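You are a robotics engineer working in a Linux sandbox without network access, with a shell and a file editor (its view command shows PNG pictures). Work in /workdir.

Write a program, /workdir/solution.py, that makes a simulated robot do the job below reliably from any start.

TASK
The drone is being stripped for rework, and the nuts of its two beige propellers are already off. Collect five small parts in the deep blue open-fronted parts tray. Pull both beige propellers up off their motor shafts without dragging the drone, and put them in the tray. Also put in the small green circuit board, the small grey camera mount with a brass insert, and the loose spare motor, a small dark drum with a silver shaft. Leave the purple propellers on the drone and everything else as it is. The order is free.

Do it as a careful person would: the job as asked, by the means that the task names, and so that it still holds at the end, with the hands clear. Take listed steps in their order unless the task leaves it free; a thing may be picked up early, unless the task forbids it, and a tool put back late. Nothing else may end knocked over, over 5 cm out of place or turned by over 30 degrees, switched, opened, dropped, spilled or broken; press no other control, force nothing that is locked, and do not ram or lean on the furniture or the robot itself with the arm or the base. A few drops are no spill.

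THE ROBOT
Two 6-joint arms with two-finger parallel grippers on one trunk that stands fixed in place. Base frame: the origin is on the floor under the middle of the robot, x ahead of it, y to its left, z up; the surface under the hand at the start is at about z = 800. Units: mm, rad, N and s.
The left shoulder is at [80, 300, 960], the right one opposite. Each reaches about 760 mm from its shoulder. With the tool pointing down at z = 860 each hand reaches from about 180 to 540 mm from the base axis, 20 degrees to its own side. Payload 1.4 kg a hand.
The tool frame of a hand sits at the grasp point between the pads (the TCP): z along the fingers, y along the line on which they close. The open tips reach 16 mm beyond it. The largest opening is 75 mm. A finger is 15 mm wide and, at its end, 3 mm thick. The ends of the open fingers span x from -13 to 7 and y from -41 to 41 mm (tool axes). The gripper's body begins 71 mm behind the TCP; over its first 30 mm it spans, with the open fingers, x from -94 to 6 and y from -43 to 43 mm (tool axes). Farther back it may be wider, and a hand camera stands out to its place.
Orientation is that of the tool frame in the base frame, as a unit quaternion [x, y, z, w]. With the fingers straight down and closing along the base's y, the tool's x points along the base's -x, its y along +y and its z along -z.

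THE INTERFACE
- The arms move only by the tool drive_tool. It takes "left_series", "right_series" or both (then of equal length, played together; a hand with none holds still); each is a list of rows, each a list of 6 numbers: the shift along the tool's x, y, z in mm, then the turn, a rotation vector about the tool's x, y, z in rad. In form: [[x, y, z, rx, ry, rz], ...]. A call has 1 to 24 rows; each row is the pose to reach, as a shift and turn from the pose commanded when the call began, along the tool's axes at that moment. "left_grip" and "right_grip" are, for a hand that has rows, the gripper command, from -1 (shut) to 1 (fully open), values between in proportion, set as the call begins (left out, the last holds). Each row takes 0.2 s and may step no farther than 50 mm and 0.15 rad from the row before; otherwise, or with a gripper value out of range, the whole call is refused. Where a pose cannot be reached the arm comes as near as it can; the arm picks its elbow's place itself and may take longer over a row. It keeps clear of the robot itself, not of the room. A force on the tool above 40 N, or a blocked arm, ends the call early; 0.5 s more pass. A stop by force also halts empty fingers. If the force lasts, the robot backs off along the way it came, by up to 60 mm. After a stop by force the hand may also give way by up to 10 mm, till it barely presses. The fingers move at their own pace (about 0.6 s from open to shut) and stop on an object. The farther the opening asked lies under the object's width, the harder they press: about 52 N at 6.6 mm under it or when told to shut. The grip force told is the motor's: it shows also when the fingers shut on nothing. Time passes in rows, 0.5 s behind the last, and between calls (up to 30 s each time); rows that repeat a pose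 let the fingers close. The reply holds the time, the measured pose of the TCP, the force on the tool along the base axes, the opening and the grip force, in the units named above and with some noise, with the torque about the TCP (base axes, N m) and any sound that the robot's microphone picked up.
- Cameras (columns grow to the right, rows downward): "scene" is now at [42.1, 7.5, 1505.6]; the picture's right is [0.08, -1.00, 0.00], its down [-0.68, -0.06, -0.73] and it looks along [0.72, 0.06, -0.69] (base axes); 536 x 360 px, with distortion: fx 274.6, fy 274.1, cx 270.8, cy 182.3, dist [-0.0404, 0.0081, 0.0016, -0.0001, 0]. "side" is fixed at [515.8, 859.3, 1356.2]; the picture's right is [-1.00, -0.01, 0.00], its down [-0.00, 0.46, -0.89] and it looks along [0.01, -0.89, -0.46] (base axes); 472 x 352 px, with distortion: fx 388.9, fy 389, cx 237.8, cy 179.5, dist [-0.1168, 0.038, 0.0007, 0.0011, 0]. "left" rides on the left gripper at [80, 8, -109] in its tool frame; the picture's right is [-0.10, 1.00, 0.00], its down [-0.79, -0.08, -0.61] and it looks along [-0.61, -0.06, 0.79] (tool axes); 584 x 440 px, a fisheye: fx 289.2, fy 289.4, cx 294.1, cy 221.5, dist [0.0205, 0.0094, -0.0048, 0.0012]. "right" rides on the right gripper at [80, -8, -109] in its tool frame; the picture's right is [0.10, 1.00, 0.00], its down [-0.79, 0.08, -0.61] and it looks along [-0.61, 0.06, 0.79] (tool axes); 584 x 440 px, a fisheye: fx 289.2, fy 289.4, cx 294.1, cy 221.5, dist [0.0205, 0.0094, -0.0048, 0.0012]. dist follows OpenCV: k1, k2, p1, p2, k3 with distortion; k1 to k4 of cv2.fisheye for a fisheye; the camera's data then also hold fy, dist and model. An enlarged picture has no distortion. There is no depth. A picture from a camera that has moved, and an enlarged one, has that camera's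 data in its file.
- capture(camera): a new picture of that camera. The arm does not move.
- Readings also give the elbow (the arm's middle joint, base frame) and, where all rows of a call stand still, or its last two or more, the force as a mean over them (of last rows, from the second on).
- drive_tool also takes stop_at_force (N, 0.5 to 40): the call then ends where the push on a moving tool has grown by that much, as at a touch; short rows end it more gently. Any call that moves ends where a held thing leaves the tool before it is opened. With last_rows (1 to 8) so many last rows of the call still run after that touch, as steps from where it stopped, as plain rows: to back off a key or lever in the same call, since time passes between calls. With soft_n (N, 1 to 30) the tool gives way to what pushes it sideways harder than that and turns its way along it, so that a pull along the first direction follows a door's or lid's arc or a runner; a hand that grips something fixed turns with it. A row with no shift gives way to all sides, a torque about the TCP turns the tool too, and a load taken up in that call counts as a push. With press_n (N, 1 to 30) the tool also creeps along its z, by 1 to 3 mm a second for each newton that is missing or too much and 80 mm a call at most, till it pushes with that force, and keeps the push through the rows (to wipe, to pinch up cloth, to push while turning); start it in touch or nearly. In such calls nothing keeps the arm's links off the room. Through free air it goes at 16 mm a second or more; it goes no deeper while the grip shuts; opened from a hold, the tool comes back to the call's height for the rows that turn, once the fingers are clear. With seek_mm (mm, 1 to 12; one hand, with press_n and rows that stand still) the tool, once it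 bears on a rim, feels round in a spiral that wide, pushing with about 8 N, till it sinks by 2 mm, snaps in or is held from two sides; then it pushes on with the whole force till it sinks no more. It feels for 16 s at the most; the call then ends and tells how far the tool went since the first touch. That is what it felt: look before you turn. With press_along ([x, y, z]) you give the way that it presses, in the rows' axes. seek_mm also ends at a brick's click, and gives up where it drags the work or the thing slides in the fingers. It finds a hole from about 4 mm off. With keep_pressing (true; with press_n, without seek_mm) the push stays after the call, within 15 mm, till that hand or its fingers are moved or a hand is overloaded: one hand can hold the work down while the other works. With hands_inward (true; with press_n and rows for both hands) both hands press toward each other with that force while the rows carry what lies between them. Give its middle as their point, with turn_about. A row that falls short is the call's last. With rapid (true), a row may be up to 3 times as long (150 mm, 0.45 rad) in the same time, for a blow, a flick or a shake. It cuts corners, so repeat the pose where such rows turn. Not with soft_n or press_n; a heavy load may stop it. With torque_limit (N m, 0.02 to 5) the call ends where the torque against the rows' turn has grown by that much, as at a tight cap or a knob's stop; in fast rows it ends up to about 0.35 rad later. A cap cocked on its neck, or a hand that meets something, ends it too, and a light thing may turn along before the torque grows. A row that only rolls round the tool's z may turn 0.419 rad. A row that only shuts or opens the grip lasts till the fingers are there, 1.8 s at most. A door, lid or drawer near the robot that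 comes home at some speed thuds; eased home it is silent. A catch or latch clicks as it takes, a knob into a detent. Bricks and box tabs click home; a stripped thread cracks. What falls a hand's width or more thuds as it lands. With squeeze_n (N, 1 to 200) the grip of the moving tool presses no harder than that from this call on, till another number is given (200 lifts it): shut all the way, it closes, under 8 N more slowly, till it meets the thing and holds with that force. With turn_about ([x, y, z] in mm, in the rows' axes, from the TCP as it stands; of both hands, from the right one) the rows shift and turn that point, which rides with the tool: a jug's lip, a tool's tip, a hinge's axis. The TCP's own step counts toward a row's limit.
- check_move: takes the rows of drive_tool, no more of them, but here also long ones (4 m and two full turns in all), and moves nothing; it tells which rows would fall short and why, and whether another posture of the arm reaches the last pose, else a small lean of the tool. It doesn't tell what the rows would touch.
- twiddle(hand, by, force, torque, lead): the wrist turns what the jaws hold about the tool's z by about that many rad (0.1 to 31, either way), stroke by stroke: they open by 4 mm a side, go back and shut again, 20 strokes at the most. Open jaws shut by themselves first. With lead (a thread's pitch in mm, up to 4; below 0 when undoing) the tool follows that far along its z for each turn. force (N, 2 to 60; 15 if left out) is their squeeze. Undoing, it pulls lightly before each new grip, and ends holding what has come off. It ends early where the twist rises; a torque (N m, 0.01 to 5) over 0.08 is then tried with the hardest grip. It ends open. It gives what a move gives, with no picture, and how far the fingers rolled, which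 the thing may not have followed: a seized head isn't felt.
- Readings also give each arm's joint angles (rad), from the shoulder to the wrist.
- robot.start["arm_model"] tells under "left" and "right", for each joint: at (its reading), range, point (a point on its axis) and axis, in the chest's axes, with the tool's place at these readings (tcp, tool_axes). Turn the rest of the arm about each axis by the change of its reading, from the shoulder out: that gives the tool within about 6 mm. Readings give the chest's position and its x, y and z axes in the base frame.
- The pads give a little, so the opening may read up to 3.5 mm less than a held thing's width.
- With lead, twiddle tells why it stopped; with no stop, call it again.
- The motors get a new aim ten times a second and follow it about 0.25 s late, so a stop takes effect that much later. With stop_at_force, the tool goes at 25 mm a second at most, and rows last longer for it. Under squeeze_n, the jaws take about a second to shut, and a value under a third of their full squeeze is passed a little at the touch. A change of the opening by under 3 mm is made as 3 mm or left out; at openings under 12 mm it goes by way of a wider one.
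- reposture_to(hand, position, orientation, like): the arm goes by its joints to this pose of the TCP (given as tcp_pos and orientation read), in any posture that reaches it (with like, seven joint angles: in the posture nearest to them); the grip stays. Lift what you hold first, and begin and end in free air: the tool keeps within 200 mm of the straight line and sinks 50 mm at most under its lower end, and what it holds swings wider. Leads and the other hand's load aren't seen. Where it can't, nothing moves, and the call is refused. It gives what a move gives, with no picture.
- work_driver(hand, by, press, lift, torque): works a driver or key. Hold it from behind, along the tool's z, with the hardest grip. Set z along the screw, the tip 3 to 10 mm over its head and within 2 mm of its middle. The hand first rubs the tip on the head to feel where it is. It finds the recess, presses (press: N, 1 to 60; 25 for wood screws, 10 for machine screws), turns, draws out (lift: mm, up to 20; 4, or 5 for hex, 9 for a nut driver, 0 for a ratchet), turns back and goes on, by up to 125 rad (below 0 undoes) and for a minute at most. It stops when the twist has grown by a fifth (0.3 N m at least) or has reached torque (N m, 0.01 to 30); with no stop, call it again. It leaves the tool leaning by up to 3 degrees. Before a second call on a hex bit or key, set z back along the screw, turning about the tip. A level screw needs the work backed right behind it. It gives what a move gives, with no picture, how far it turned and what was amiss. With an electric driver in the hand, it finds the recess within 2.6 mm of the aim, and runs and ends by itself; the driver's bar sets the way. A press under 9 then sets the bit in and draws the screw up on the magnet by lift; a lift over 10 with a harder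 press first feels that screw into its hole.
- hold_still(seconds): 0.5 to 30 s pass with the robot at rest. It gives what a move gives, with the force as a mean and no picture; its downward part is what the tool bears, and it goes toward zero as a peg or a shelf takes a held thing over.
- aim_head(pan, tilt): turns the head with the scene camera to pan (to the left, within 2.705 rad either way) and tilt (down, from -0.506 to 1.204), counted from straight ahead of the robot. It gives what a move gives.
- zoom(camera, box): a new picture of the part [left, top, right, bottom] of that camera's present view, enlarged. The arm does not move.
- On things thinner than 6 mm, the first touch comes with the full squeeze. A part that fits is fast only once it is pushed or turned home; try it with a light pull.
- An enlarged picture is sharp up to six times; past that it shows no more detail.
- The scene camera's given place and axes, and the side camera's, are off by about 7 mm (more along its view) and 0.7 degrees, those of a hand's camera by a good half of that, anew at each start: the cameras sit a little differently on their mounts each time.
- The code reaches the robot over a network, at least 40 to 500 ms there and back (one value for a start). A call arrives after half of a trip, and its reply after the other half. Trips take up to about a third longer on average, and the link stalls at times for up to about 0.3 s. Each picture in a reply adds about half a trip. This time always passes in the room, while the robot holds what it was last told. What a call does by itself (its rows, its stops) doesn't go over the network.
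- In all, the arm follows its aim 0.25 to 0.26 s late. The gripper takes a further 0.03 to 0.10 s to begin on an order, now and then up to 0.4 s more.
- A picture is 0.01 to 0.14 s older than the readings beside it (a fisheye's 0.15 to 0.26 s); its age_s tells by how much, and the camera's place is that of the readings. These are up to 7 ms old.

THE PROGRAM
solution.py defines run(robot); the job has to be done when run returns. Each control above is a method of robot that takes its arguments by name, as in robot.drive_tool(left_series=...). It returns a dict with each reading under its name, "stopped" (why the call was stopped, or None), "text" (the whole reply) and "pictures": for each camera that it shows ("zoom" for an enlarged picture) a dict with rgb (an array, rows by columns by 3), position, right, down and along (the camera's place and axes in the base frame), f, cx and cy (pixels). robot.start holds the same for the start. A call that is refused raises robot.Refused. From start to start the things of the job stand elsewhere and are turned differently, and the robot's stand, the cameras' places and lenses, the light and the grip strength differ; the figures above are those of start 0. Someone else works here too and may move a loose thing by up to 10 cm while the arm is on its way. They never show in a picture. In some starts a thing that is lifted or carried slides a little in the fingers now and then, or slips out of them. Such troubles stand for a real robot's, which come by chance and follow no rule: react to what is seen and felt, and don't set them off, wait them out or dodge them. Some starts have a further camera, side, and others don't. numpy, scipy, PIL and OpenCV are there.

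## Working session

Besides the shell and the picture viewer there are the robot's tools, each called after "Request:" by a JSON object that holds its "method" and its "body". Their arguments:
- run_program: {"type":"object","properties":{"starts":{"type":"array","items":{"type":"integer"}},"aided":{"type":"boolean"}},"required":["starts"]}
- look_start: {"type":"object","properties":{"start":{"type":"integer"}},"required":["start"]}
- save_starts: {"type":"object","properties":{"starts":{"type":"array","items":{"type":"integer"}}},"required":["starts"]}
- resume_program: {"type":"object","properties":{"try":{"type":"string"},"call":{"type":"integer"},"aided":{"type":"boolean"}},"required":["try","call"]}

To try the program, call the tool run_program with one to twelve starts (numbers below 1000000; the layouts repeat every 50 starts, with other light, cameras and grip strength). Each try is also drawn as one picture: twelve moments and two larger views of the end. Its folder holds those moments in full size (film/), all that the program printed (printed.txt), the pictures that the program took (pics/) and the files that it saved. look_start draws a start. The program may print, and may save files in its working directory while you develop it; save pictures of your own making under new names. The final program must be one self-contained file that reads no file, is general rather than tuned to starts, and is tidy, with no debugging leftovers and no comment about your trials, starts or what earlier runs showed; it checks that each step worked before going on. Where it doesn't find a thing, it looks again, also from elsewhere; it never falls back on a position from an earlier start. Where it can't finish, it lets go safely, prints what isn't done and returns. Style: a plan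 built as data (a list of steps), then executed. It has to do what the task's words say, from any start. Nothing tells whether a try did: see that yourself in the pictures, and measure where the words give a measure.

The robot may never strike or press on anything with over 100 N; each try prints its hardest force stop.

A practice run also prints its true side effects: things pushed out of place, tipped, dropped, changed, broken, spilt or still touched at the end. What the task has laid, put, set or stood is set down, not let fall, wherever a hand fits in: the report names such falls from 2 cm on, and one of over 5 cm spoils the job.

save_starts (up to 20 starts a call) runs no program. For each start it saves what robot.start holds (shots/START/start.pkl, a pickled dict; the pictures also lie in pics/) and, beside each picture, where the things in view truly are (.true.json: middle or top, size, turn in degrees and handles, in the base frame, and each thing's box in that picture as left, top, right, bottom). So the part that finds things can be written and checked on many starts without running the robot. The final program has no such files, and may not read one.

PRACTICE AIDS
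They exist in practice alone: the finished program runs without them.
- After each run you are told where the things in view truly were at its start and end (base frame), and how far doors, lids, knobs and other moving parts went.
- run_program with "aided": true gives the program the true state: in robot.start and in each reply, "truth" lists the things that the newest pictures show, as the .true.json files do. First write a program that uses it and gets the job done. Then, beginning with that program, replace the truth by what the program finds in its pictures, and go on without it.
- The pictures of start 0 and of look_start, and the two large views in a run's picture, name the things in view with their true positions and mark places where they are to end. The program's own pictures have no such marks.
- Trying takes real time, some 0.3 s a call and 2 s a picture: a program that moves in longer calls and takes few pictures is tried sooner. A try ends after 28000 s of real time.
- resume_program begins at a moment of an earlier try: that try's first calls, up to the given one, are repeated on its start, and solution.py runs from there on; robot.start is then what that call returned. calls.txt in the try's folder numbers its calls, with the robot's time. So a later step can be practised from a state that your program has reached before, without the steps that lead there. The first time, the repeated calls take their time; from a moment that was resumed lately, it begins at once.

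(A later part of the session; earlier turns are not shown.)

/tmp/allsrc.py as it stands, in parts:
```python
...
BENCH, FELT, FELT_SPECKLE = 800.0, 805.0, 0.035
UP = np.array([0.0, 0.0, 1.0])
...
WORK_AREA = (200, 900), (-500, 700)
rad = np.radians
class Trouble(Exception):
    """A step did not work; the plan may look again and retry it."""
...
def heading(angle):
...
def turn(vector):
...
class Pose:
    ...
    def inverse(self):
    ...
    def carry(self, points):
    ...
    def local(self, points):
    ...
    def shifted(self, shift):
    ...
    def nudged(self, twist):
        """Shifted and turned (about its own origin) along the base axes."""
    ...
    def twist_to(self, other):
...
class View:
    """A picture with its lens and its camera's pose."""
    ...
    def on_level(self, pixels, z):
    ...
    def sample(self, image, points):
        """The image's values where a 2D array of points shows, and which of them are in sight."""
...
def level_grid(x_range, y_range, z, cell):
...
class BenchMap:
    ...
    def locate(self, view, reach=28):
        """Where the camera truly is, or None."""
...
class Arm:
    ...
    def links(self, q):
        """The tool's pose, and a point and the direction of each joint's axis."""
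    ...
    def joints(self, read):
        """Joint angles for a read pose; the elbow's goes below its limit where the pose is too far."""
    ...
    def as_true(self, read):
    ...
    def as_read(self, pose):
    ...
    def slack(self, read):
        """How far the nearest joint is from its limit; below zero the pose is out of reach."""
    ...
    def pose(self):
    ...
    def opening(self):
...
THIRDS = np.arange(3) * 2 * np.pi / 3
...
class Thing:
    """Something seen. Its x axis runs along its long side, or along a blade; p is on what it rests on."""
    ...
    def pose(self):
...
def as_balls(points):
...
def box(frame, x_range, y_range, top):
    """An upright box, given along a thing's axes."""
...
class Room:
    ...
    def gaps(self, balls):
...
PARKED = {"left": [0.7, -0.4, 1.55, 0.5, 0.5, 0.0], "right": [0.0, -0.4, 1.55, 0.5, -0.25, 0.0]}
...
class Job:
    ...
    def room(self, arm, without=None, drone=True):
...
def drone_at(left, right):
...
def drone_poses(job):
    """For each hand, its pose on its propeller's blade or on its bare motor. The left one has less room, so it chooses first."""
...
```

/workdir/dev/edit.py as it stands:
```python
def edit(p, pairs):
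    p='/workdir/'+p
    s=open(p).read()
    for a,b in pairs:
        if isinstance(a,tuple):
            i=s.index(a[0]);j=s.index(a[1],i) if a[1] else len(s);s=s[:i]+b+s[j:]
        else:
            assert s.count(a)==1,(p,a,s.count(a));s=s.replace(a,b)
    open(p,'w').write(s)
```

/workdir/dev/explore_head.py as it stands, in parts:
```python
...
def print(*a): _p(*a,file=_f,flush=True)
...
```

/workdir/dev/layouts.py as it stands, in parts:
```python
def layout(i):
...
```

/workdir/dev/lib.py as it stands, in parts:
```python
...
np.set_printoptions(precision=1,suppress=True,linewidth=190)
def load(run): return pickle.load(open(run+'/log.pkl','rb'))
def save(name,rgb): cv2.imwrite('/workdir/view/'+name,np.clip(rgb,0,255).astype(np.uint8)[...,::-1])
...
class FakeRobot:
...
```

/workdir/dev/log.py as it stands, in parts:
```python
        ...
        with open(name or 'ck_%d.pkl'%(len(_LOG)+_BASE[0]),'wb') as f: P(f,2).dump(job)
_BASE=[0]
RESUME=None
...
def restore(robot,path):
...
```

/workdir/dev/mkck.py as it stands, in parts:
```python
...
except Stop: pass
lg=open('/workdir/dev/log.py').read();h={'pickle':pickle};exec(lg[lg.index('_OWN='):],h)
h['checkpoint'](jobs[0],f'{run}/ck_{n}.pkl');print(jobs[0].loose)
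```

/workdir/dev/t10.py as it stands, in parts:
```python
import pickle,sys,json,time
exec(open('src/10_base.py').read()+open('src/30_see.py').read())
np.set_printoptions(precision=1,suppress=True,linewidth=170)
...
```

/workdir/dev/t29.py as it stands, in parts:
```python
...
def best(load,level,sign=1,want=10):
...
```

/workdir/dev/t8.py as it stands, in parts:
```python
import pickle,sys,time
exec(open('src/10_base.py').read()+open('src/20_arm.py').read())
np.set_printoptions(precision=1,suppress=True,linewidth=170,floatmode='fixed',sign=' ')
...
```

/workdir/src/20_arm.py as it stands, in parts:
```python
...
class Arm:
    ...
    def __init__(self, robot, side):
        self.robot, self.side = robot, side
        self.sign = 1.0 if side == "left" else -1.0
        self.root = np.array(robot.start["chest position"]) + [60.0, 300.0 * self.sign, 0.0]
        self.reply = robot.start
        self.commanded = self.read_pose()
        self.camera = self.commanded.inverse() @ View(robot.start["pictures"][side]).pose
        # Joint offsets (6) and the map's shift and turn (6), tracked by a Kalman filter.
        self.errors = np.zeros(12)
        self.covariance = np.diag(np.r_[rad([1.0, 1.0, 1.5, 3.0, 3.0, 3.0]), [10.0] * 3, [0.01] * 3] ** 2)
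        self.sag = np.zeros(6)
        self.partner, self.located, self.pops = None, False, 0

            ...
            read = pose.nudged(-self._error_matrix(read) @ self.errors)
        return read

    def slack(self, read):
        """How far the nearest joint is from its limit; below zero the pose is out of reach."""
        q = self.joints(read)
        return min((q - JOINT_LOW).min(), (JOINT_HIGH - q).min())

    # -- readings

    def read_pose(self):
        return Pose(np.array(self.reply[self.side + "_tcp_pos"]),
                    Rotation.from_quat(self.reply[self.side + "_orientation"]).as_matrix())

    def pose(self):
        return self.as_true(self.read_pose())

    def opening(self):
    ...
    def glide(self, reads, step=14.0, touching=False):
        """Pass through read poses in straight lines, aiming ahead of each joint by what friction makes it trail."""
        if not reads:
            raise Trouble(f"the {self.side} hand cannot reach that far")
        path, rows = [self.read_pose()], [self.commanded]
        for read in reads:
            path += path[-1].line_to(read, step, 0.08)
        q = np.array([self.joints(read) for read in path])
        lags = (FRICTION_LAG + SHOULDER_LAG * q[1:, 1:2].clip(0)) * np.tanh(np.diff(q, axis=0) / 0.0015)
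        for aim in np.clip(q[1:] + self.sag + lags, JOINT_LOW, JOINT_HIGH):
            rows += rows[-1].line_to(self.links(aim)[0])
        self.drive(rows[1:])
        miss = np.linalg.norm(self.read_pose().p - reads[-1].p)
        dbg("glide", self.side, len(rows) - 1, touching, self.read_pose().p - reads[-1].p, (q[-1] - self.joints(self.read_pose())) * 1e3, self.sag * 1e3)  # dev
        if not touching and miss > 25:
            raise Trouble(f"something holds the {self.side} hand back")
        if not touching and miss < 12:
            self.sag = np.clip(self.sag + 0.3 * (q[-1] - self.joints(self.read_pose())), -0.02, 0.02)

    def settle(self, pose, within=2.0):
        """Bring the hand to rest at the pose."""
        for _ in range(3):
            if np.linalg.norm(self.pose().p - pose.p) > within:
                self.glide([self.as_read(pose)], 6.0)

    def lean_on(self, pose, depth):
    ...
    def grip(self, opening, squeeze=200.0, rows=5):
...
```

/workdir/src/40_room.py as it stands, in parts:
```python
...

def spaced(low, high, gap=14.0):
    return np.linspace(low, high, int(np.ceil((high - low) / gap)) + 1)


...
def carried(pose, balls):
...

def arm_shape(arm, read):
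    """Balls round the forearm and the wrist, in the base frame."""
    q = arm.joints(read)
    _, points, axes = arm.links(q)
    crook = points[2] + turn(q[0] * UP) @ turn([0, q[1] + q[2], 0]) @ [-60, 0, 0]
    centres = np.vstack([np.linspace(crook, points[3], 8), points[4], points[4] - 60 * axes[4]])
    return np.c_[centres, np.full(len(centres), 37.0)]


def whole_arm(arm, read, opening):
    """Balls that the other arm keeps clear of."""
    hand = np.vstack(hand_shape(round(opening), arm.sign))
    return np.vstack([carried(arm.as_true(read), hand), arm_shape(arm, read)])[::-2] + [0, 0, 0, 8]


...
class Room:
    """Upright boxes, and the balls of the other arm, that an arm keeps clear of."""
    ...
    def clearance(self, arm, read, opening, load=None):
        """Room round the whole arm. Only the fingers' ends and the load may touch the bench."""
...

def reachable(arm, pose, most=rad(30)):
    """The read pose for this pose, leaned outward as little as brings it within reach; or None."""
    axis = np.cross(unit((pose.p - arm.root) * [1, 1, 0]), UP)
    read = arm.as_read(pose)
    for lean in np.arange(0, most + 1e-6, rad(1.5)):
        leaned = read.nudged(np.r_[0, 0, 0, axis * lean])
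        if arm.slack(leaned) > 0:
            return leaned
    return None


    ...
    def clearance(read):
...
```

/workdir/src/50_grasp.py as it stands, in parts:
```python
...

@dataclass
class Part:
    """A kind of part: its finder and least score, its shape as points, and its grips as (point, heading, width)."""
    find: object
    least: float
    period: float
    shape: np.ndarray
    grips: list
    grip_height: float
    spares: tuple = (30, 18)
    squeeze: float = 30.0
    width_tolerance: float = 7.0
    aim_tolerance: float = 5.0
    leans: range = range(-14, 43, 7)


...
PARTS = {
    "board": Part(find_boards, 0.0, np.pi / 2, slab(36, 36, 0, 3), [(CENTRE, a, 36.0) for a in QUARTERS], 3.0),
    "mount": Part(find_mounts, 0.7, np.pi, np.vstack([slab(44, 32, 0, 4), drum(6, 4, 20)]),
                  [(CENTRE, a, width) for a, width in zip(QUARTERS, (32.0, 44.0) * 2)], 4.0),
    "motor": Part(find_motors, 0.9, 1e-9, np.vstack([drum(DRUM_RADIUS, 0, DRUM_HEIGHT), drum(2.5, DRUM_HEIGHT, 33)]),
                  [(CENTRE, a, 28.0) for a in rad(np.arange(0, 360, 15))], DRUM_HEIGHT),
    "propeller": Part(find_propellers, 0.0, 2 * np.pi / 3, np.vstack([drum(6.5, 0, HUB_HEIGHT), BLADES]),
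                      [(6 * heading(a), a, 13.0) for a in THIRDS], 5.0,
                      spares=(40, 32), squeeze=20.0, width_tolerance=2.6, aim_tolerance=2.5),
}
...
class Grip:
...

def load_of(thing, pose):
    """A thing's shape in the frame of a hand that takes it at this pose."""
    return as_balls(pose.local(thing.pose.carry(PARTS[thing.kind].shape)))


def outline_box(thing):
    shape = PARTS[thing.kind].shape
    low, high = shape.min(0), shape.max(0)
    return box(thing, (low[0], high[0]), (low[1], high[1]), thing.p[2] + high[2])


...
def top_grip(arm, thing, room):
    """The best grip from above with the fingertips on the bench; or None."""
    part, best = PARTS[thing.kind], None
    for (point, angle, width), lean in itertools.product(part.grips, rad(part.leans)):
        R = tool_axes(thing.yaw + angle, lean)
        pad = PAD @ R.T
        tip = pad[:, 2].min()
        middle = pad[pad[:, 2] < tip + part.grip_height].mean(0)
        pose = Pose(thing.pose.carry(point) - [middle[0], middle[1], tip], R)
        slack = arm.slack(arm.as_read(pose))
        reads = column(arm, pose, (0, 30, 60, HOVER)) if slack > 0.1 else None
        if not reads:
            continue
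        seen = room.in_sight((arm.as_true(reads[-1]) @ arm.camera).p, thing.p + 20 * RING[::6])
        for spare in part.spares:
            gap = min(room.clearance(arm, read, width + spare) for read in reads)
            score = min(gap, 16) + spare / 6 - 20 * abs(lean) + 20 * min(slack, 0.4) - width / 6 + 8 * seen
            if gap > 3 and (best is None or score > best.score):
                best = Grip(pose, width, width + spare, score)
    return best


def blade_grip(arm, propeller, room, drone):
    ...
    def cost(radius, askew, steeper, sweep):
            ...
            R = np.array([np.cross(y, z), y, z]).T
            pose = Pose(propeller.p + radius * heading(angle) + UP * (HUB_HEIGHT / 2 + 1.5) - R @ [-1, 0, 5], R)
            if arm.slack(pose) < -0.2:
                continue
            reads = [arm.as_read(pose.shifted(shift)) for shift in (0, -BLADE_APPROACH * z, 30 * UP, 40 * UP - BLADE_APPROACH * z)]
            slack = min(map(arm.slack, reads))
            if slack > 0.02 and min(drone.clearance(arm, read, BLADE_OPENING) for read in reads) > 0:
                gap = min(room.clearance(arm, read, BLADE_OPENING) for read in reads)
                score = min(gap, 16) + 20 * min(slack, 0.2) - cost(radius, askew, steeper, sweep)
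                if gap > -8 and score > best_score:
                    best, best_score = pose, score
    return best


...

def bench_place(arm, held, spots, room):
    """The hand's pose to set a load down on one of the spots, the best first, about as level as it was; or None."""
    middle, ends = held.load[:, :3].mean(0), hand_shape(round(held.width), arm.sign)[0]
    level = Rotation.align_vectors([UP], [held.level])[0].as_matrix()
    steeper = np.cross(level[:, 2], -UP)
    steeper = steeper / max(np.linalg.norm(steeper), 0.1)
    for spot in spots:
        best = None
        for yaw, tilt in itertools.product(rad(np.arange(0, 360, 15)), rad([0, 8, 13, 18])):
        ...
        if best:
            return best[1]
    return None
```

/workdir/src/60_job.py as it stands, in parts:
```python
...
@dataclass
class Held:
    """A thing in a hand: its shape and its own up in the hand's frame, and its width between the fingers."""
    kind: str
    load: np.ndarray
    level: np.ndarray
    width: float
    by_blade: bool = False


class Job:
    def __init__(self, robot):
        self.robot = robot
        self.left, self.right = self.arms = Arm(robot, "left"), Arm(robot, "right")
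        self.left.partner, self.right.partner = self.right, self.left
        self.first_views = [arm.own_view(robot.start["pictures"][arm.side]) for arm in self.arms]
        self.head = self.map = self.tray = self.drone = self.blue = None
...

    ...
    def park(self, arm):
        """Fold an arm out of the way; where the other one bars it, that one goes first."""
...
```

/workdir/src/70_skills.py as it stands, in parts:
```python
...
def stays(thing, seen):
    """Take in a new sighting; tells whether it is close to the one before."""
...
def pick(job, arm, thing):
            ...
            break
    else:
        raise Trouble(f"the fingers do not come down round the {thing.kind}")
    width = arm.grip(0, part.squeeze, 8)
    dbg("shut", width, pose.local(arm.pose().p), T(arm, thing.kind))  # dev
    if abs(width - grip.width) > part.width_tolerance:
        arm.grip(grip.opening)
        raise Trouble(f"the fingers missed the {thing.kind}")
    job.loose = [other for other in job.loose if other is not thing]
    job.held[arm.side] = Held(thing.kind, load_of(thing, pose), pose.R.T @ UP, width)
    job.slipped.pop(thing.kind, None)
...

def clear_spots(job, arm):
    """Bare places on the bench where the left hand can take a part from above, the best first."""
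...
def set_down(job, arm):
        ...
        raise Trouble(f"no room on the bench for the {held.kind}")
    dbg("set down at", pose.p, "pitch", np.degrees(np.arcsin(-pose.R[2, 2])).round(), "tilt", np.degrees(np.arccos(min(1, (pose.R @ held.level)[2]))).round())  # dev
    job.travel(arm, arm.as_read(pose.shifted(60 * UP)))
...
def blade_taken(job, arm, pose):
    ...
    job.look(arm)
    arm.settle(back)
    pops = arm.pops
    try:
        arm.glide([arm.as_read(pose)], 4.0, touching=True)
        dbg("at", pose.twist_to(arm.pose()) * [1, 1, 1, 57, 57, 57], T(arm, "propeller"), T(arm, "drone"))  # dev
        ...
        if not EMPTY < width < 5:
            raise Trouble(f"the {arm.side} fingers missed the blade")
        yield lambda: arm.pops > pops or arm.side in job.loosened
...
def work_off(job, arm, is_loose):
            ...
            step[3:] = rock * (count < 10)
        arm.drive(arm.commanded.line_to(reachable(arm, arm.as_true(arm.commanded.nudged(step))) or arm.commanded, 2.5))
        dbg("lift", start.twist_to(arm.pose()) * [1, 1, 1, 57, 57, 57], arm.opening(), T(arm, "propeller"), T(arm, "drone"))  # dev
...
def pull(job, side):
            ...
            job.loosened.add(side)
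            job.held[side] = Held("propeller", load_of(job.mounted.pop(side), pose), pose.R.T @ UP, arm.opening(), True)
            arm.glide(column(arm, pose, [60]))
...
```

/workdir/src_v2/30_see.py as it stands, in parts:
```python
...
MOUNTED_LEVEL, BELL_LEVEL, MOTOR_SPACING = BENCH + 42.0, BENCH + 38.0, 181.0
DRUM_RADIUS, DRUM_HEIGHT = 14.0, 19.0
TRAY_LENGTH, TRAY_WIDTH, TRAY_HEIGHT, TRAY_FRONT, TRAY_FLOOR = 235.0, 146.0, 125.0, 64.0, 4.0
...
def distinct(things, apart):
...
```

```bash
cd /workdir && cp -r src src_v3 && python3 - <<'E'
exec(open('/workdir/dev/edit.py').read())
edit('src/40_room.py',[(('def arm_shape','def whole_arm'),'''def arm_shape(arm, read):
    """Balls round the square forearm and the wrist."""
    q = arm.joints(read) + arm.errors[:6]
    _, points, axes = arm.links(q)
    forearm = Pose(points[2], turn(q[0] * UP) @ turn([0, q[1] + q[2], 0]))
    wrist = np.c_[[points[3], points[4], points[4] - 60 * axes[4]], [40.0, 37.0, 37.0]]
    return np.vstack([carried(forearm, FOREARM_EDGES), wrist]) + np.r_[arm.errors[6:9], 0]


'''),
('''def spaced(low''','''FOREARM_EDGES = np.array([(x - 60.0, y, z, 22.0) for x in (-26, 26) for y in (-26, 26) for z in range(0, 220, 24)])


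def spaced(low'''),
("return np.vstack([carried(arm.as_true(read), hand), arm_shape(arm, read)])[::-2] + [0, 0, 0, 8]","return np.vstack([carried(arm.as_true(read), hand[::-2]), arm_shape(arm, read)]) + [0, 0, 0, 8]"),
])
E
cat > dev/t32.py <<'E'
exec(open('/workdir/dev/lib.py').read());exec(open('/workdir/dev/layouts.py').read())
dbg=lambda *a:None
def mkjob(i):
    L=layout(i);job=Job(FakeRobot(i));job.tray=L['tray'];job.drone=drone_at(L['A'].p,L['B'].p)
    for t in (L['A'],L['B']): t.p[2]=838.5
    job.drone=drone_at(L['A'].p,L['B'].p)
    job.mounted={'left':L['A'],'right':L['B']};job.loose=[]
    job.left.reply=job.right.reply=r=dict(job.left.reply)
    for a in job.arms:
        P=a.links(PARKED[a.side])[0];r[a.side+'_tcp_pos']=P.p;r[a.side+'_orientation']=Rotation.from_matrix(P.R).as_quat();a.commanded=P
    return job,L
def desc(job,arm,pose):
    pr=job.mounted.get(arm.side);room=job.room(arm,pr,False);rd=arm.as_read(pose)
    q=arm.joints(rd);sl=min(arm.slack(arm.as_read(pose.shifted(h*UP))) for h in(0,30,60))
    return f"{'B%4d'%np.degrees(np.arctan2(*(pose.p-pr.p)[1::-1])) if pr else 'P'} hd {np.degrees(np.arctan2(*pose.R[1::-1,2])):4.0f} pit {np.degrees(np.arcsin(-pose.R[2,2])):2.0f} gap {room.clearance(arm,rd,20 if pr else 0):3.0f} sl {sl:.2f}"
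if __name__=='__main__':
  for i in range(29):
    job,L=mkjob(i);out=[f"{i:2d} d{L['d'][:2].astype(int)} T{(L['tray'].p-L['A'].p)[:2].astype(int)} {np.degrees(L['tray'].yaw)%360:3.0f}"]
    try:
        P=drone_poses(job);out+=[desc(job,a,P[a]) for a in job.arms]
    except Trouble as t: out.append(str(t))
    for side in('left','right'):
        m=job.mounted.pop(side)
        try: P=drone_poses(job);a=getattr(job,side);out.append(desc(job,a,P[a]))
        except Trouble as t: out.append(str(t))
        job.mounted[side]=m
    print(' | '.join(out),flush=True)
E
time python3 dev/t32.py
```

```text
 0 d[0 0] T[-225  232]  77 | B 129 hd   26 pit 22 gap  22 sl 0.05 | B -93 hd   11 pit 22 gap  26 sl 0.39 | P hd  -20 pit 45 gap  61 sl 0.25 | P hd   32 pit 35 gap  53 sl 0.55
 1 d[  0 -50] T[-251  169]  61 | B 128 hd    9 pit 26 gap  13 sl 0.24 | B -93 hd    3 pit 22 gap  31 sl 0.51 | P hd  -24 pit 45 gap  61 sl -0.04 | P hd   27 pit 45 gap  61 sl 0.33
 2 d[-50   0] T[-251  218]  90 | B 130 hd   34 pit 22 gap  31 sl 0.18 | B -93 hd   19 pit 21 gap  21 sl 0.40 | P hd  -21 pit 45 gap  61 sl 0.49 | P hd   33 pit 30 gap  46 sl 0.66
 3 d[50 50] T[-263  300] 263 | B 129 hd   18 pit 21 gap  29 sl 0.15 | B -93 hd    3 pit 22 gap  31 sl 0.24 | P hd  -15 pit 40 gap  57 sl 0.05 | P hd   34 pit 35 gap  53 sl 0.22
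 4 d[ -50 -150] T[-264  286]  28 | B 128 hd    2 pit 19 gap  26 sl 0.32 | B -93 hd    3 pit 22 gap  31 sl 0.44 | P hd  -33 pit 45 gap  61 sl -0.11 | P hd   19 pit 45 gap  61 sl 0.74
 5 d[   0 -100] T[-249  274]  38 | B 128 hd    2 pit 19 gap  26 sl 0.27 | B -93 hd    3 pit 22 gap  31 sl 0.47 | P hd  -27 pit 35 gap  53 sl 0.21 | P hd   23 pit 45 gap  61 sl 0.42
 6 d[  0 -50] T[-267  187] 163 | B 132 hd   24 pit 16 gap   6 sl 0.05 | B -93 hd   11 pit 22 gap  26 sl 0.43 | P hd  -24 pit 45 gap  50 sl -0.03 | P hd   27 pit 45 gap  61 sl 0.33
 7 d[0 0] T[-255  204] 196 | B 129 hd   18 pit 21 gap  29 sl 0.39 | B -93 hd    3 pit 22 gap  31 sl 0.55 | P hd  -20 pit 45 gap  61 sl 0.25 | P hd   32 pit 45 gap  61 sl 0.18
 8 d[   0 -100] T[-302  281]  72 | B 128 hd    2 pit 19 gap  26 sl 0.27 | B -93 hd    3 pit 22 gap  31 sl 0.47 | P hd  -27 pit 35 gap  53 sl 0.21 | P hd   23 pit 45 gap  61 sl 0.42
 9 d[-50 -50] T[-255  221] 184 | B 129 hd   26 pit 22 gap  30 sl 0.16 | B -92 hd   19 pit 21 gap  29 sl 0.48 | P hd  -25 pit 45 gap  61 sl 0.49 | P hd   28 pit 25 gap  37 sl 0.63
10 d[  0 -50] T[-278  240] 277 | B 129 hd   10 pit 20 gap  28 sl 0.35 | B -93 hd    3 pit 22 gap  31 sl 0.51 | P hd  -24 pit 45 gap  61 sl -0.03 | P hd   27 pit 45 gap  61 sl 0.33
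11 d[ 50 -50] T[-272  251]  19 | B 127 hd   -6 pit 17 gap  24 sl 0.32 | B -93 hd    3 pit 22 gap  31 sl 0.50 | P hd  -22 pit 30 gap  46 sl 0.06 | P hd   11 pit 45 gap  61 sl -0.05
12 d[-100 -100] T[-235  235] 273 | B 129 hd   18 pit 21 gap  20 sl 0.47 | B -92 hd   11 pit 22 gap  30 sl 0.47 | P hd  -31 pit 45 gap  61 sl 0.49 | P hd   24 pit 20 gap  28 sl 0.58
13 d[ 50 -50] T[-228  330] 205 | B 127 hd   -6 pit 17 gap  24 sl 0.32 | B -93 hd    3 pit 22 gap  31 sl 0.50 | P hd  -22 pit 30 gap  46 sl 0.06 | P hd   11 pit 45 gap  61 sl -0.05
14 d[  0 -50] T[-255  309] 283 | B 129 hd   10 pit 20 gap  28 sl 0.35 | B -93 hd    3 pit 22 gap  31 sl 0.51 | P hd  -24 pit 45 gap  61 sl -0.04 | P hd   27 pit 45 gap  61 sl 0.33
15 d[50 50] T[-289  304] 108 | B 129 hd   18 pit 21 gap  29 sl 0.15 | B -93 hd    3 pit 22 gap  31 sl 0.24 | P hd  -15 pit 40 gap  57 sl 0.05 | P hd   34 pit 35 gap  53 sl 0.23
16 d[ -50 -150] T[-253  227] 123 | B 129 hd    1 pit 24 gap  17 sl 0.14 | B -93 hd    3 pit 22 gap  31 sl 0.44 | P hd  -33 pit 45 gap  61 sl -0.10 | P hd   19 pit 45 gap  61 sl 0.74
17 d[-50 -50] T[-243  242] 285 | B 129 hd   26 pit 22 gap  30 sl 0.15 | B -92 hd   19 pit 21 gap  29 sl 0.48 | P hd  -25 pit 45 gap  61 sl 0.49 | P hd   28 pit 25 gap  37 sl 0.63
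18 d[ -50 -150] T[-265  343] 163 | B 128 hd    2 pit 19 gap  26 sl 0.32 | B -93 hd    3 pit 22 gap  31 sl 0.44 | P hd  -33 pit 45 gap  61 sl -0.11 | P hd   19 pit 45 gap  61 sl 0.74
19 d[ -50 -150] T[-222  387] 294 | B 128 hd    2 pit 19 gap  26 sl 0.32 | B -93 hd    3 pit 22 gap  31 sl 0.44 | P hd  -33 pit 45 gap  61 sl -0.11 | P hd   19 pit 45 gap  61 sl 0.74
20 d[50 50] T[-259  326] 332 | B 129 hd   18 pit 21 gap  29 sl 0.16 | B -93 hd    3 pit 22 gap  31 sl 0.25 | P hd  -15 pit 40 gap  57 sl 0.05 | P hd   34 pit 35 gap  53 sl 0.23
21 d[0 0] T[-228  332] 344 | B 129 hd   18 pit 21 gap  29 sl 0.39 | B -93 hd    3 pit 22 gap  31 sl 0.55 | P hd  -20 pit 45 gap  61 sl 0.25 | P hd   32 pit 45 gap  61 sl 0.18
22 d[50  0] T[-268  242]  73 | B 129 hd   10 pit 20 gap  28 sl 0.15 | B -93 hd    3 pit 22 gap  31 sl 0.45 | P hd  -18 pit 35 gap  44 sl 0.10 | P hd   30 pit 40 gap  57 sl 0.20
23 d[   0 -100] T[-191  296] 279 | B 128 hd    2 pit 19 gap  26 sl 0.27 | B -93 hd    3 pit 22 gap  31 sl 0.47 | P hd  -27 pit 35 gap  53 sl 0.20 | P hd   23 pit 45 gap  61 sl 0.42
24 d[   0 -100] T[-209  365] 247 | B 128 hd    2 pit 19 gap  26 sl 0.27 | B -93 hd    3 pit 22 gap  31 sl 0.47 | P hd  -27 pit 35 gap  53 sl 0.21 | P hd   23 pit 45 gap  61 sl 0.42
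25 d[50  0] T[-271  315] 210 | B 129 hd   10 pit 20 gap  28 sl 0.15 | B -93 hd    3 pit 22 gap  31 sl 0.45 | P hd  -18 pit 35 gap  53 sl 0.10 | P hd   30 pit 40 gap  57 sl 0.20
26 d[  0 -50] T[-270  198] 113 | B 129 hd   18 pit 21 gap  14 sl -0.00 | B -93 hd    3 pit 22 gap  31 sl 0.51 | P hd  -24 pit 45 gap  61 sl -0.04 | P hd   27 pit 35 gap  53 sl 0.65
27 d[ -50 -150] T[-228  340] 213 | B 128 hd    2 pit 19 gap  26 sl 0.33 | B -93 hd    3 pit 22 gap  31 sl 0.44 | P hd  -33 pit 45 gap  61 sl -0.10 | P hd   19 pit 45 gap  61 sl 0.74
28 d[-50 -50] T[-258  283] 258 | B 129 hd   26 pit 22 gap  30 sl 0.15 | B -92 hd   19 pit 21 gap  29 sl 0.48 | P hd  -25 pit 45 gap  61 sl 0.49 | P hd   28 pit 25 gap  37 sl 0.63
real	0m15.499s
user	0m15.012s
sys	0m0.294s
```

```bash
cd /workdir && python3 - <<'E'
exec(open('/workdir/dev/edit.py').read())
edit('src/50_grasp.py',[
("    leans: range = range(-14, 43, 7)\n","    leans: tuple = (0, -14, -7, 7, 14, 21, 28, 35, 42)\n"),
('''its shape as points, and its grips as (point, heading, width)."""''','''its shape as points, its grips as (point, heading, width),
    and the hand's leans in degrees, the best first."""'''),
('''[(6 * heading(a), a, 13.0) for a in THIRDS], 5.0,
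                      spares=(40, 32), squeeze=20.0, width_tolerance=2.6, aim_tolerance=2.5),''',
'''[(0.5 * heading(a), a, 13.0) for a in THIRDS], 5.0,
                      spares=(62, 50), squeeze=20.0, width_tolerance=2.6, aim_tolerance=2.5, leans=(35, 28, 42)),'''),
("score = min(gap, 16) + spare / 6 - 20 * abs(lean) + 20 * min(slack, 0.4) - width / 6 + 8 * seen",
 "score = (min(gap, 16) + spare / 6 - 20 * abs(lean - rad(part.leans[0])) + 20 * min(slack, 0.4) - width / 6\n                     + 8 * seen - arm.doubt(pose))"),
("score = min(gap, 16) + 20 * min(slack, 0.2) - cost(radius, askew, steeper, sweep)","score = min(gap, 16) + 20 * min(slack, 0.2) - cost(radius, askew, steeper, sweep) - arm.doubt(pose)"),
])
edit('src/20_arm.py',[
("self.partner, self.located, self.pops = None, False, 0","self.partner, self.located, self.pops, self.mishaps = None, False, 0, []"),
('''    # -- readings
''','''    def doubt(self, pose):
        """A penalty for each time that the hand failed at about this pose."""
        twists = (pose.twist_to(other) for other in self.mishaps)
        return sum(6 for twist in twists if np.linalg.norm(twist[:3]) < 20 and np.linalg.norm(twist[3:]) < rad(10))

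    # -- readings
'''),
("if not touching and miss < 12:","if not touching and miss < 8:"),
('''        """Bring the hand to rest at the pose."""
        for _ in range(3):
            if np.linalg.norm(self.pose().p - pose.p) > within:
                self.glide([self.as_read(pose)], 6.0)
''','''        """Bring the hand to rest at the pose; gives how far off it stays."""
        for _ in range(3):
            if np.linalg.norm(self.pose().p - pose.p) > within:
                self.glide([self.as_read(pose)], 6.0)
        return np.linalg.norm(self.pose().p - pose.p)
'''),
])
edit('src/40_room.py',[
("def reachable(arm, pose, most=rad(30)):","def reachable(arm, pose, most=rad(30), slack=0.0):"),
("if arm.slack(leaned) > 0:","if arm.slack(leaned) > slack:"),
])
edit('src/70_skills.py',[
("reachable(arm, arm.as_true(arm.commanded.nudged(step))) or arm.commanded, 2.5))","reachable(arm, arm.as_true(arm.commanded.nudged(step)), rad(2), -0.04) or arm.commanded, 2.5))"),
('''    arm.settle(back)
    pops = arm.pops
    try:
''','''    if arm.settle(back) > 4.5:
        arm.mishaps.append(pose)
        raise Trouble(f"something keeps the {arm.side} hand from the blade")
    pops = arm.pops
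    try:
'''),
('''            raise Trouble(f"the {arm.side} fingers missed the blade")''','''            arm.mishaps.append(pose)
            raise Trouble(f"the {arm.side} fingers missed the blade")'''),
('''    else:
        raise Trouble(f"the fingers do not''','''    else:
        arm.mishaps.append(pose)
        raise Trouble(f"the fingers do not'''),
('''        arm.grip(grip.opening)
        raise''','''        arm.grip(grip.opening)
        arm.mishaps.append(pose)
        raise'''),
])
E
cat > dev/t33.py <<'E'
__name__='x';exec(open('/workdir/dev/t32.py').read())
job,L=mkjob(3);room=Room()
for kind in('propeller','motor'):
  print(kind)
  for x in range(580,290,-40):
    row=''
    for y in range(560,-260,-40):
        n=sum(top_grip(job.left,Thing(kind,np.array([x,y,800.]),rad(a)),room) is not None for a in(range(0,120,15) if kind=='propeller' else [0]))
        row+=f'{n:4d}'
    print(x,row)
  print('   ',''.join(f'{y:4d}' for y in range(560,-260,-40)))
for i in range(29):
    job,L=mkjob(i);job.loose=[L[k] for k in('motor','mount','board') if k in L]
    print(i,[(t.kind,t.p[:2].astype(int).tolist(),''.join(a.side[0] for a in job.arms if top_grip(a,Thing(t.kind,np.r_[t.p[:2],800],t.yaw),job.room(a,t)))) for t in job.loose])
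E
time python3 dev/t33.py
```

```text
propeller
580    8   8   8   8   8   8   8   8   8   8   8   8   8   8   7   5   2   0   0   0   0
540    8   8   8   8   8   8   8   8   8   8   8   8   8   8   8   8   6   3   0   0   0
500    8   8   8   8   8   8   8   8   8   8   8   8   8   8   8   8   8   6   3   0   0
460    8   8   8   8   8   8   8   8   8   8   8   8   8   8   8   8   8   7   6   3   0
420    8   8   8   8   8   8   8   8   8   8   8   8   8   8   8   8   8   8   8   6   1
380    8   8   8   8   8   8   8   8   8   8   8   8   8   8   8   8   8   8   8   7   5
340    8   8   8   8   7   7   7   7   7   7   8   8   8   8   8   8   8   8   8   7   6
300    8   7   6   5   6   5   5   5   5   6   6   7   7   7   8   8   8   8   7   6   4
     560 520 480 440 400 360 320 280 240 200 160 120  80  40   0 -40 -80-120-160-200-240
motor
580    1   1   1   1   1   1   1   1   1   1   1   1   1   1   1   1   1   0   0   0   0
540    1   1   1   1   1   1   1   1   1   1   1   1   1   1   1   1   1   1   0   0   0
500    1   1   1   1   1   1   1   1   1   1   1   1   1   1   1   1   1   1   1   0   0
460    1   1   1   1   1   1   1   1   1   1   1   1   1   1   1   1   1   1   1   1   0
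420    1   1   1   1   1   1   1   1   1   1   1   1   1   1   1   1   1   1   1   1   1
380    1   1   1   1   1   1   1   1   1   1   1   1   1   1   1   1   1   1   1   1   1
340    1   1   1   1   1   1   1   1   1   1   1   1   1   1   1   1   1   1   1   1   1
300    1   1   1   1   1   1   1   1   1   1   1   1   1   1   1   1   1   1   1   1   1
     560 520 480 440 400 360 320 280 240 200 160 120  80  40   0 -40 -80-120-160-200-240
0 [('motor', [594, 6], 'lr'), ('mount', [415, -11], 'lr'), ('board', [473, -12], 'lr')]
1 [('motor', [542, 21], 'lr'), ('mount', [462, -20], 'lr'), ('board', [340, -13], 'lr')]
2 [('motor', [427, 141], 'l'), ('mount', [367, 83], 'lr'), ('board', [497, 70], 'lr')]
3 [('motor', [476, 215], 'l'), ('mount', [495, 89], 'lr'), ('board', [409, 241], 'l')]
4 [('mount', [449, -218], 'lr'), ('board', [477, 13], 'lr')]
5 [('motor', [474, 34], 'lr'), ('mount', [532, -166], 'r'), ('board', [388, 72], 'lr')]
6 [('motor', [457, 62], 'lr'), ('mount', [474, -62], 'lr'), ('board', [455, 6], 'lr')]
7 [('motor', [567, 111], 'l'), ('mount', [535, -63], 'lr'), ('board', [395, 142], 'l')]
8 [('motor', [590, 51], 'lr'), ('mount', [442, 12], 'lr'), ('board', [469, -123], 'lr')]
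9 [('motor', [447, 105], 'lr'), ('mount', [458, -13], 'lr'), ('board', [393, -39], 'lr')]
10 [('motor', [452, 57], 'lr'), ('mount', [544, -74], 'lr'), ('board', [498, 104], 'lr')]
11 [('motor', [594, 107], 'l'), ('mount', [520, 114], 'lr'), ('board', [404, 21], 'lr')]
12 [('motor', [350, -56], 'lr'), ('mount', [380, -126], 'lr'), ('board', [427, 9], 'lr')]
13 [('mount', [452, -25], 'lr'), ('board', [528, 141], 'lr')]
14 [('motor', [490, 68], 'lr'), ('mount', [496, 135], 'lr'), ('board', [492, -37], 'lr')]
15 [('motor', [514, 231], 'l'), ('mount', [565, -33], 'lr'), ('board', [606, 145], 'l')]
16 [('motor', [454, -119], 'lr'), ('mount', [467, -191], 'r'), ('board', [352, -150], 'lr')]
17 [('motor', [457, 51], 'lr'), ('mount', [401, -113], 'lr'), ('board', [350, 48], 'lr')]
18 [('motor', [434, -89], 'lr'), ('mount', [486, -170], 'r'), ('board', [299, -48], 'lr')]
19 [('motor', [547, -127], 'r'), ('mount', [472, -220], 'r'), ('board', [309, 61], 'lr')]
20 [('motor', [563, 66], 'lr'), ('mount', [506, 162], 'l'), ('board', [558, 164], 'l')]
21 [('motor', [424, 144], 'lr'), ('mount', [517, 7], 'lr'), ('board', [349, 200], 'lr')]
22 [('motor', [501, 32], 'lr'), ('mount', [490, -45], 'lr'), ('board', [451, 63], 'lr')]
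23 [('motor', [492, 66], 'lr'), ('mount', [528, -104], 'lr'), ('board', [544, 78], 'lr')]
24 [('motor', [598, 16], 'lr'), ('mount', [547, -142], 'r'), ('board', [476, -135], 'lr')]
25 [('motor', [646, 84], 'l'), ('mount', [564, 32], 'lr'), ('board', [464, 167], 'lr')]
26 [('motor', [465, 1], 'lr'), ('mount', [549, 8], 'lr'), ('board', [394, 2], 'lr')]
27 [('motor', [360, -2], 'lr'), ('mount', [393, -210], 'lr'), ('board', [517, 3], 'lr')]
28 [('motor', [533, 200], 'l'), ('mount', [505, -99], 'lr'), ('board', [496, -17], 'lr')]
real	2m41.858s
user	2m41.531s
sys	0m0.318s
```

```bash
cd /workdir && python3 - <<'E'
exec(open('/workdir/dev/edit.py').read())
edit('src/60_job.py',[(('@dataclass\nclass Held','class Job'),'')])
edit('src/50_grasp.py',[
(('def load_of','def outline_box'),'''class Held:
    """A thing that a hand took at a pose: its pose, shape (load) and own up (level) in the hand's frame."""

    def __init__(self, thing, pose, width, by_blade=False):
        self.kind, self.width, self.by_blade = thing.kind, width, by_blade
        self.pose = pose.inverse() @ thing.pose
        self.load, self.level = as_balls(self.pose.carry(PARTS[thing.kind].shape)), self.pose.R[:, 2]

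    def laid(self, pose):
        """How the thing lies on the bench once the hand has let it go at this pose."""
        rest = pose @ self.pose
        return Thing(self.kind, np.r_[rest.p[:2], BENCH], np.arctan2(rest.R[1, 0], rest.R[0, 0]))


'''),
('def bench_place(arm, held, spots, room):\n    """The hand\'s pose to set a load down on one of the spots, the best first, about as level as it was; or None."""',
 'def bench_places(arm, held, spots, room):\n    """For each spot that has one, the hand\'s best pose to set a load down there, about as level as it was."""'),
('''            return best[1]
    return None
''','''            yield best[1]
'''),
])
edit('src/70_skills.py',[
("Held(thing.kind, load_of(thing, pose), pose.R.T @ UP, width)","Held(thing, pose, width)"),
('Held("propeller", load_of(job.mounted.pop(side), pose), pose.R.T @ UP, arm.opening(), True)',"Held(job.mounted.pop(side), pose, arm.opening(), by_blade=True)"),
(('def clear_spots','    dbg("set down at"'),'''def clear_spots(job, arm, radius):
    """Bare places on the bench, for a part of this radius, that the left hand reaches; the best first."""
    spots = level_grid(*WORK_AREA, BENCH, 10.0).reshape(-1, 3)
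    reach, own_reach = (np.linalg.norm((spots - one.root)[:, :2], axis=1) for one in (job.left, arm))
    ahead = job.drone.pose.local(spots)[:, 0]
    things = Room([outline_box(thing) for thing in job.loose] + [box(job.tray, (-118, 118), (-75, 75), BENCH + TRAY_HEIGHT)])
    spare = things.gaps(as_balls(spots)) - radius
    fit = (spare > 15) & (ahead > BENCH_EDGE + 15 + radius) & (ahead < -100 - radius) & (reach > 280) & (reach < 580) & (own_reach < 680)
    score = np.minimum(spare, 75) - np.maximum(reach - 480, 0) - 0.3 * abs(ahead + 230)
    return [spot.p for spot in distinct([Thing("spot", spots[i], score=score[i]) for i in np.flatnonzero(fit)], 28)[:40]]


def set_down(job, arm):
    """Lay what a hand holds on a clear part of the bench, so that the left hand can take it from above."""
    held = job.held[arm.side]
    job.park(arm.partner)
    spots = clear_spots(job, arm, np.linalg.norm(PARTS[held.kind].shape[:, :2], axis=1).max())
    still_things = Room(job.room(arm).boxes)
    poses = bench_places(arm, held, spots, job.room(arm))
    pose = next((pose for pose in poses if top_grip(job.left, held.laid(pose), still_things)), None)
    if not pose:
        raise Trouble(f"no room on the bench for the {held.kind}")
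'''),
])
edit('src/30_see.py',[("DRUM_RADIUS, DRUM_HEIGHT =","BENCH_EDGE = -390.0\nDRUM_RADIUS, DRUM_HEIGHT =")])
exec(open('/workdir/dev/lib.py').read())
v=View(FakeRobot(0).start['pictures']['scene']);print(v.on_level(np.array([[270,311.],[200,303],[450,326],[470,300],[440,230]]),800))
g=level_grid((200,900),(-600,900),800,1.5);rgb,seen=v.sample(v.rgb,g);im=rgb[::-1,::-1].copy()*1.5
for x in range(200,900,100): cv2.line(im,(0,int((900-x)/1.5)),(20,int((900-x)/1.5)),(255,0,0));cv2.putText(im,str(x),(22,int((900-x)/1.5)),0,.4,(255,0,0))
save('g.png',im)
E
```

```text
[[ 315.8   32.8  800. ]
 [ 320.   213.6  800. ]
 [ 313.1 -409.2  800. ]
 [ 383.  -486.8  800. ]
 [ 610.1 -487.7  800. ]]
```

View /workdir/view/g.png

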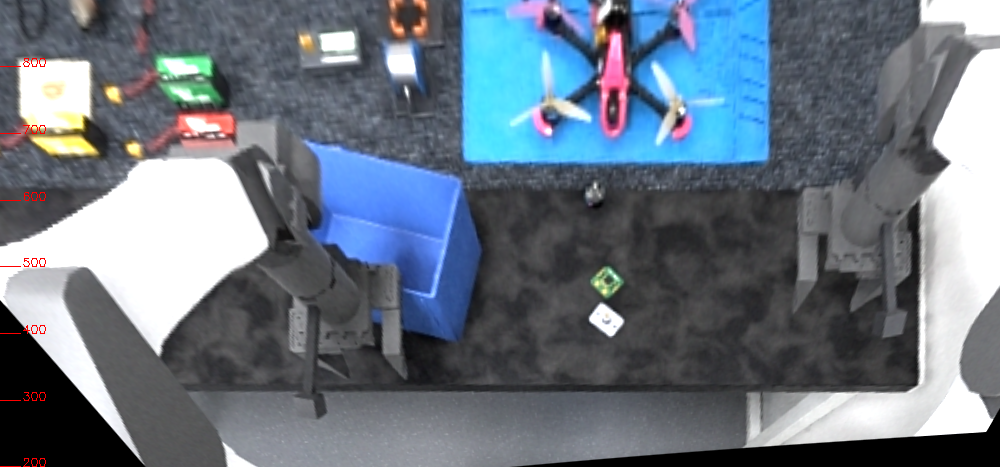

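```bash
cd /workdir && sed -i 's/^BENCH_EDGE = -390.0/BENCH_EDGE = -375.0/' src/30_see.py && grep -h "seen motor" runs/0{12,13,24}*/out.txt | sed 's/array//g' | head -40; grep -n "seen motor" runs/024_start6/out.txt | head; grep -h "survey" runs/02[456]*/out.txt | grep -o "('motor'[^)]*), 0, [0-9.]*" | sed 's/array//' | awk '{print $NF}' | sort -n | uniq -c | tr '\n' ' ' | tr -s ' '
```

```text
[29] seen motor (([-1. , -0.5,  0. ]), 0, 1.88)
[32] seen motor (([-1.5,  0. ,  0. ]), 0, 1.73)
[20] seen motor (([0. , 0.5, 0. ]), 0, 1.78)
[23] seen motor (([-1.,  0.,  0.]), 0, 1.84)
[20] seen motor (([0.5, 1.5, 0. ]), 0, 1.81)
[23] seen motor (([-1.5,  0. ,  0. ]), 0, 2.09)
[21] seen motor (([ 1. , -1.5,  0. ]), 0, 1.0)
[24] seen motor (([ 23.5, -75. ,   0. ]), 0, 1.08)
[39] seen motor (([ 1.5, -1. ,  0. ]), 0, 1.13)
[42] seen motor (([-0.5, -0.5,  0. ]), 0, 1.16)
[21] seen motor (([0.5, 1.5, 0. ]), 0, 1.85)
[24] seen motor (([-1.,  0.,  0.]), 0, 2.07)
[20] seen motor (([0.5, 1.5, 0. ]), 0, 1.38)
[23] seen motor (([-0.5, -0.5,  0. ]), 0, 1.76)
[21] seen motor (([-1.,  1.,  0.]), 0, 1.98)
[24] seen motor (([-2.5,  0.5,  0. ]), 0, 1.92)
[21] seen motor (([2.5, 0.5, 0. ]), 0, 1.09)
[24] seen motor (([0.5, 0.5, 0. ]), 0, 1.17)
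[44] seen motor (([ 2.5, -0.5,  0. ]), 0, 1.39)
[47] seen motor (([-0.5,  0.5,  0. ]), 0, 1.57)
[21] seen motor None
[36] seen motor None
[50] seen motor None
[64] seen motor None
[78] seen motor None
[680] seen motor (([0.5, 1. , 0. ]), 0, 1.69)
[683] seen motor (([0., 0., 0.]), 0, 1.68)
9:[21] seen motor None
15:[36] seen motor None
21:[50] seen motor None
27:[64] seen motor None
33:[78] seen motor None
265:[680] seen motor (array([0.5, 1. , 0. ]), 0, 1.69)
267:[683] seen motor (array([0., 0., 0.]), 0, 1.68)
 2 0.9 5 0.91 2 0.92 1 0.93 1 0.95 1 0.96 6 0.98 1 0.99 1 1.02 1 1.03 2 1.05 1 1.07 1 1.12 1 1.28 1 1.3 1 1.32 1 1.42 1 1.46 2 1.49 2 1.51 5 1.52 2 1.53 1 1.55 1 1.59 1 1.62 2 1.64 1 1.67 1 1.68 1 1.7 1 1.71 2 1.72 2 1.74 2 1.75 1 1.76 2 1.77 1 1.78 2 1.79 1 1.8 2 1.81 1 1.82 2 1.86 1 1.87 1 1.89 2 1.9 1 1.91 2 1.92 1 1.94 3 1.95 2 1.96 3 1.97 2 1.99 4 2.0 7 2.01 2 2.02 2 2.03 1 2.04 2 2.05 10 2.06 6 2.07 6 2.08 2 2.09 1 2.1 2 2.11 4 2.12 2 2.13 4 2.14 4 2.15 4 2.16 4 2.17 4 2.18 1 2.19 4 2.2 2 2.21 3 2.23 2 2.24 1 2.25 1 2.26 1 2.27 2 2.28 5 2.3 3 2.31 4 2.32 1 2.33 
```

```bash
cd /workdir && cat > dev/t34.py <<'E'
exec(open('/workdir/dev/lib.py').read())
_l=open('/workdir/dev/log.py').read();exec(_l[_l.index("_BASE=[0]"):])
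import os
data=[]
for run in sorted(glob.glob('runs/02[456]*')):
    cks=sorted(glob.glob(run+'/ck_*.pkl'),key=lambda f:int(f[:-4].split('_')[-1]))
    if not cks or not os.path.exists(run+'/log.pkl'): continue
    st,log=load(run);job=restore(None,cks[0])
    mot=[t for t in job.loose if t.kind=='motor']
    if not mot: continue
    mot=max(mot,key=lambda t:t.score);k=0
    for n,(nm,kw,o) in enumerate(log):
        if nm=='capture' and kw['camera']!='scene' and n>17:
            if run.startswith('runs/024') and n>90: break
            v=View(o['pictures'][kw['camera']])
            if np.linalg.norm(v.pose.p-mot.p)>300 or v.pose.local(mot.p)[2]<100: continue
            f=job.map.locate(v,45)
            if f: data.append((run,n,o['pictures'][kw['camera']],(f.pose.p,f.pose.R),mot.p));k+=1
            if k>=6: break
    print(run,k,flush=True)
pickle.dump(data,open('/tmp/motor_views.pkl','wb'))
E
time python3 dev/t34.py 2>&1 | tr '\n' ' '
```

```text
runs/024_start1 5 runs/024_start11 4 runs/024_start16 6 runs/024_start3 6 runs/024_start4 6 runs/024_start5 5 runs/024_start6 6 runs/025_start1 0 runs/025_start12 0 runs/025_start13 6 runs/025_start16 0 runs/025_start19 6 runs/025_start21 6 runs/025_start3 1 runs/025_start5 6 runs/025_start6 6 runs/025_start7 3 runs/026_start0 1 runs/026_start1 0 runs/026_start11 0 runs/026_start13 3 runs/026_start19 6 runs/026_start2 0 runs/026_start21 0 runs/026_start3 0 runs/026_start4 3 runs/026_start5 0 runs/026_start6 0 runs/026_start7 3 
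real	0m56.069s
user	0m53.568s
sys	0m3.188s
```

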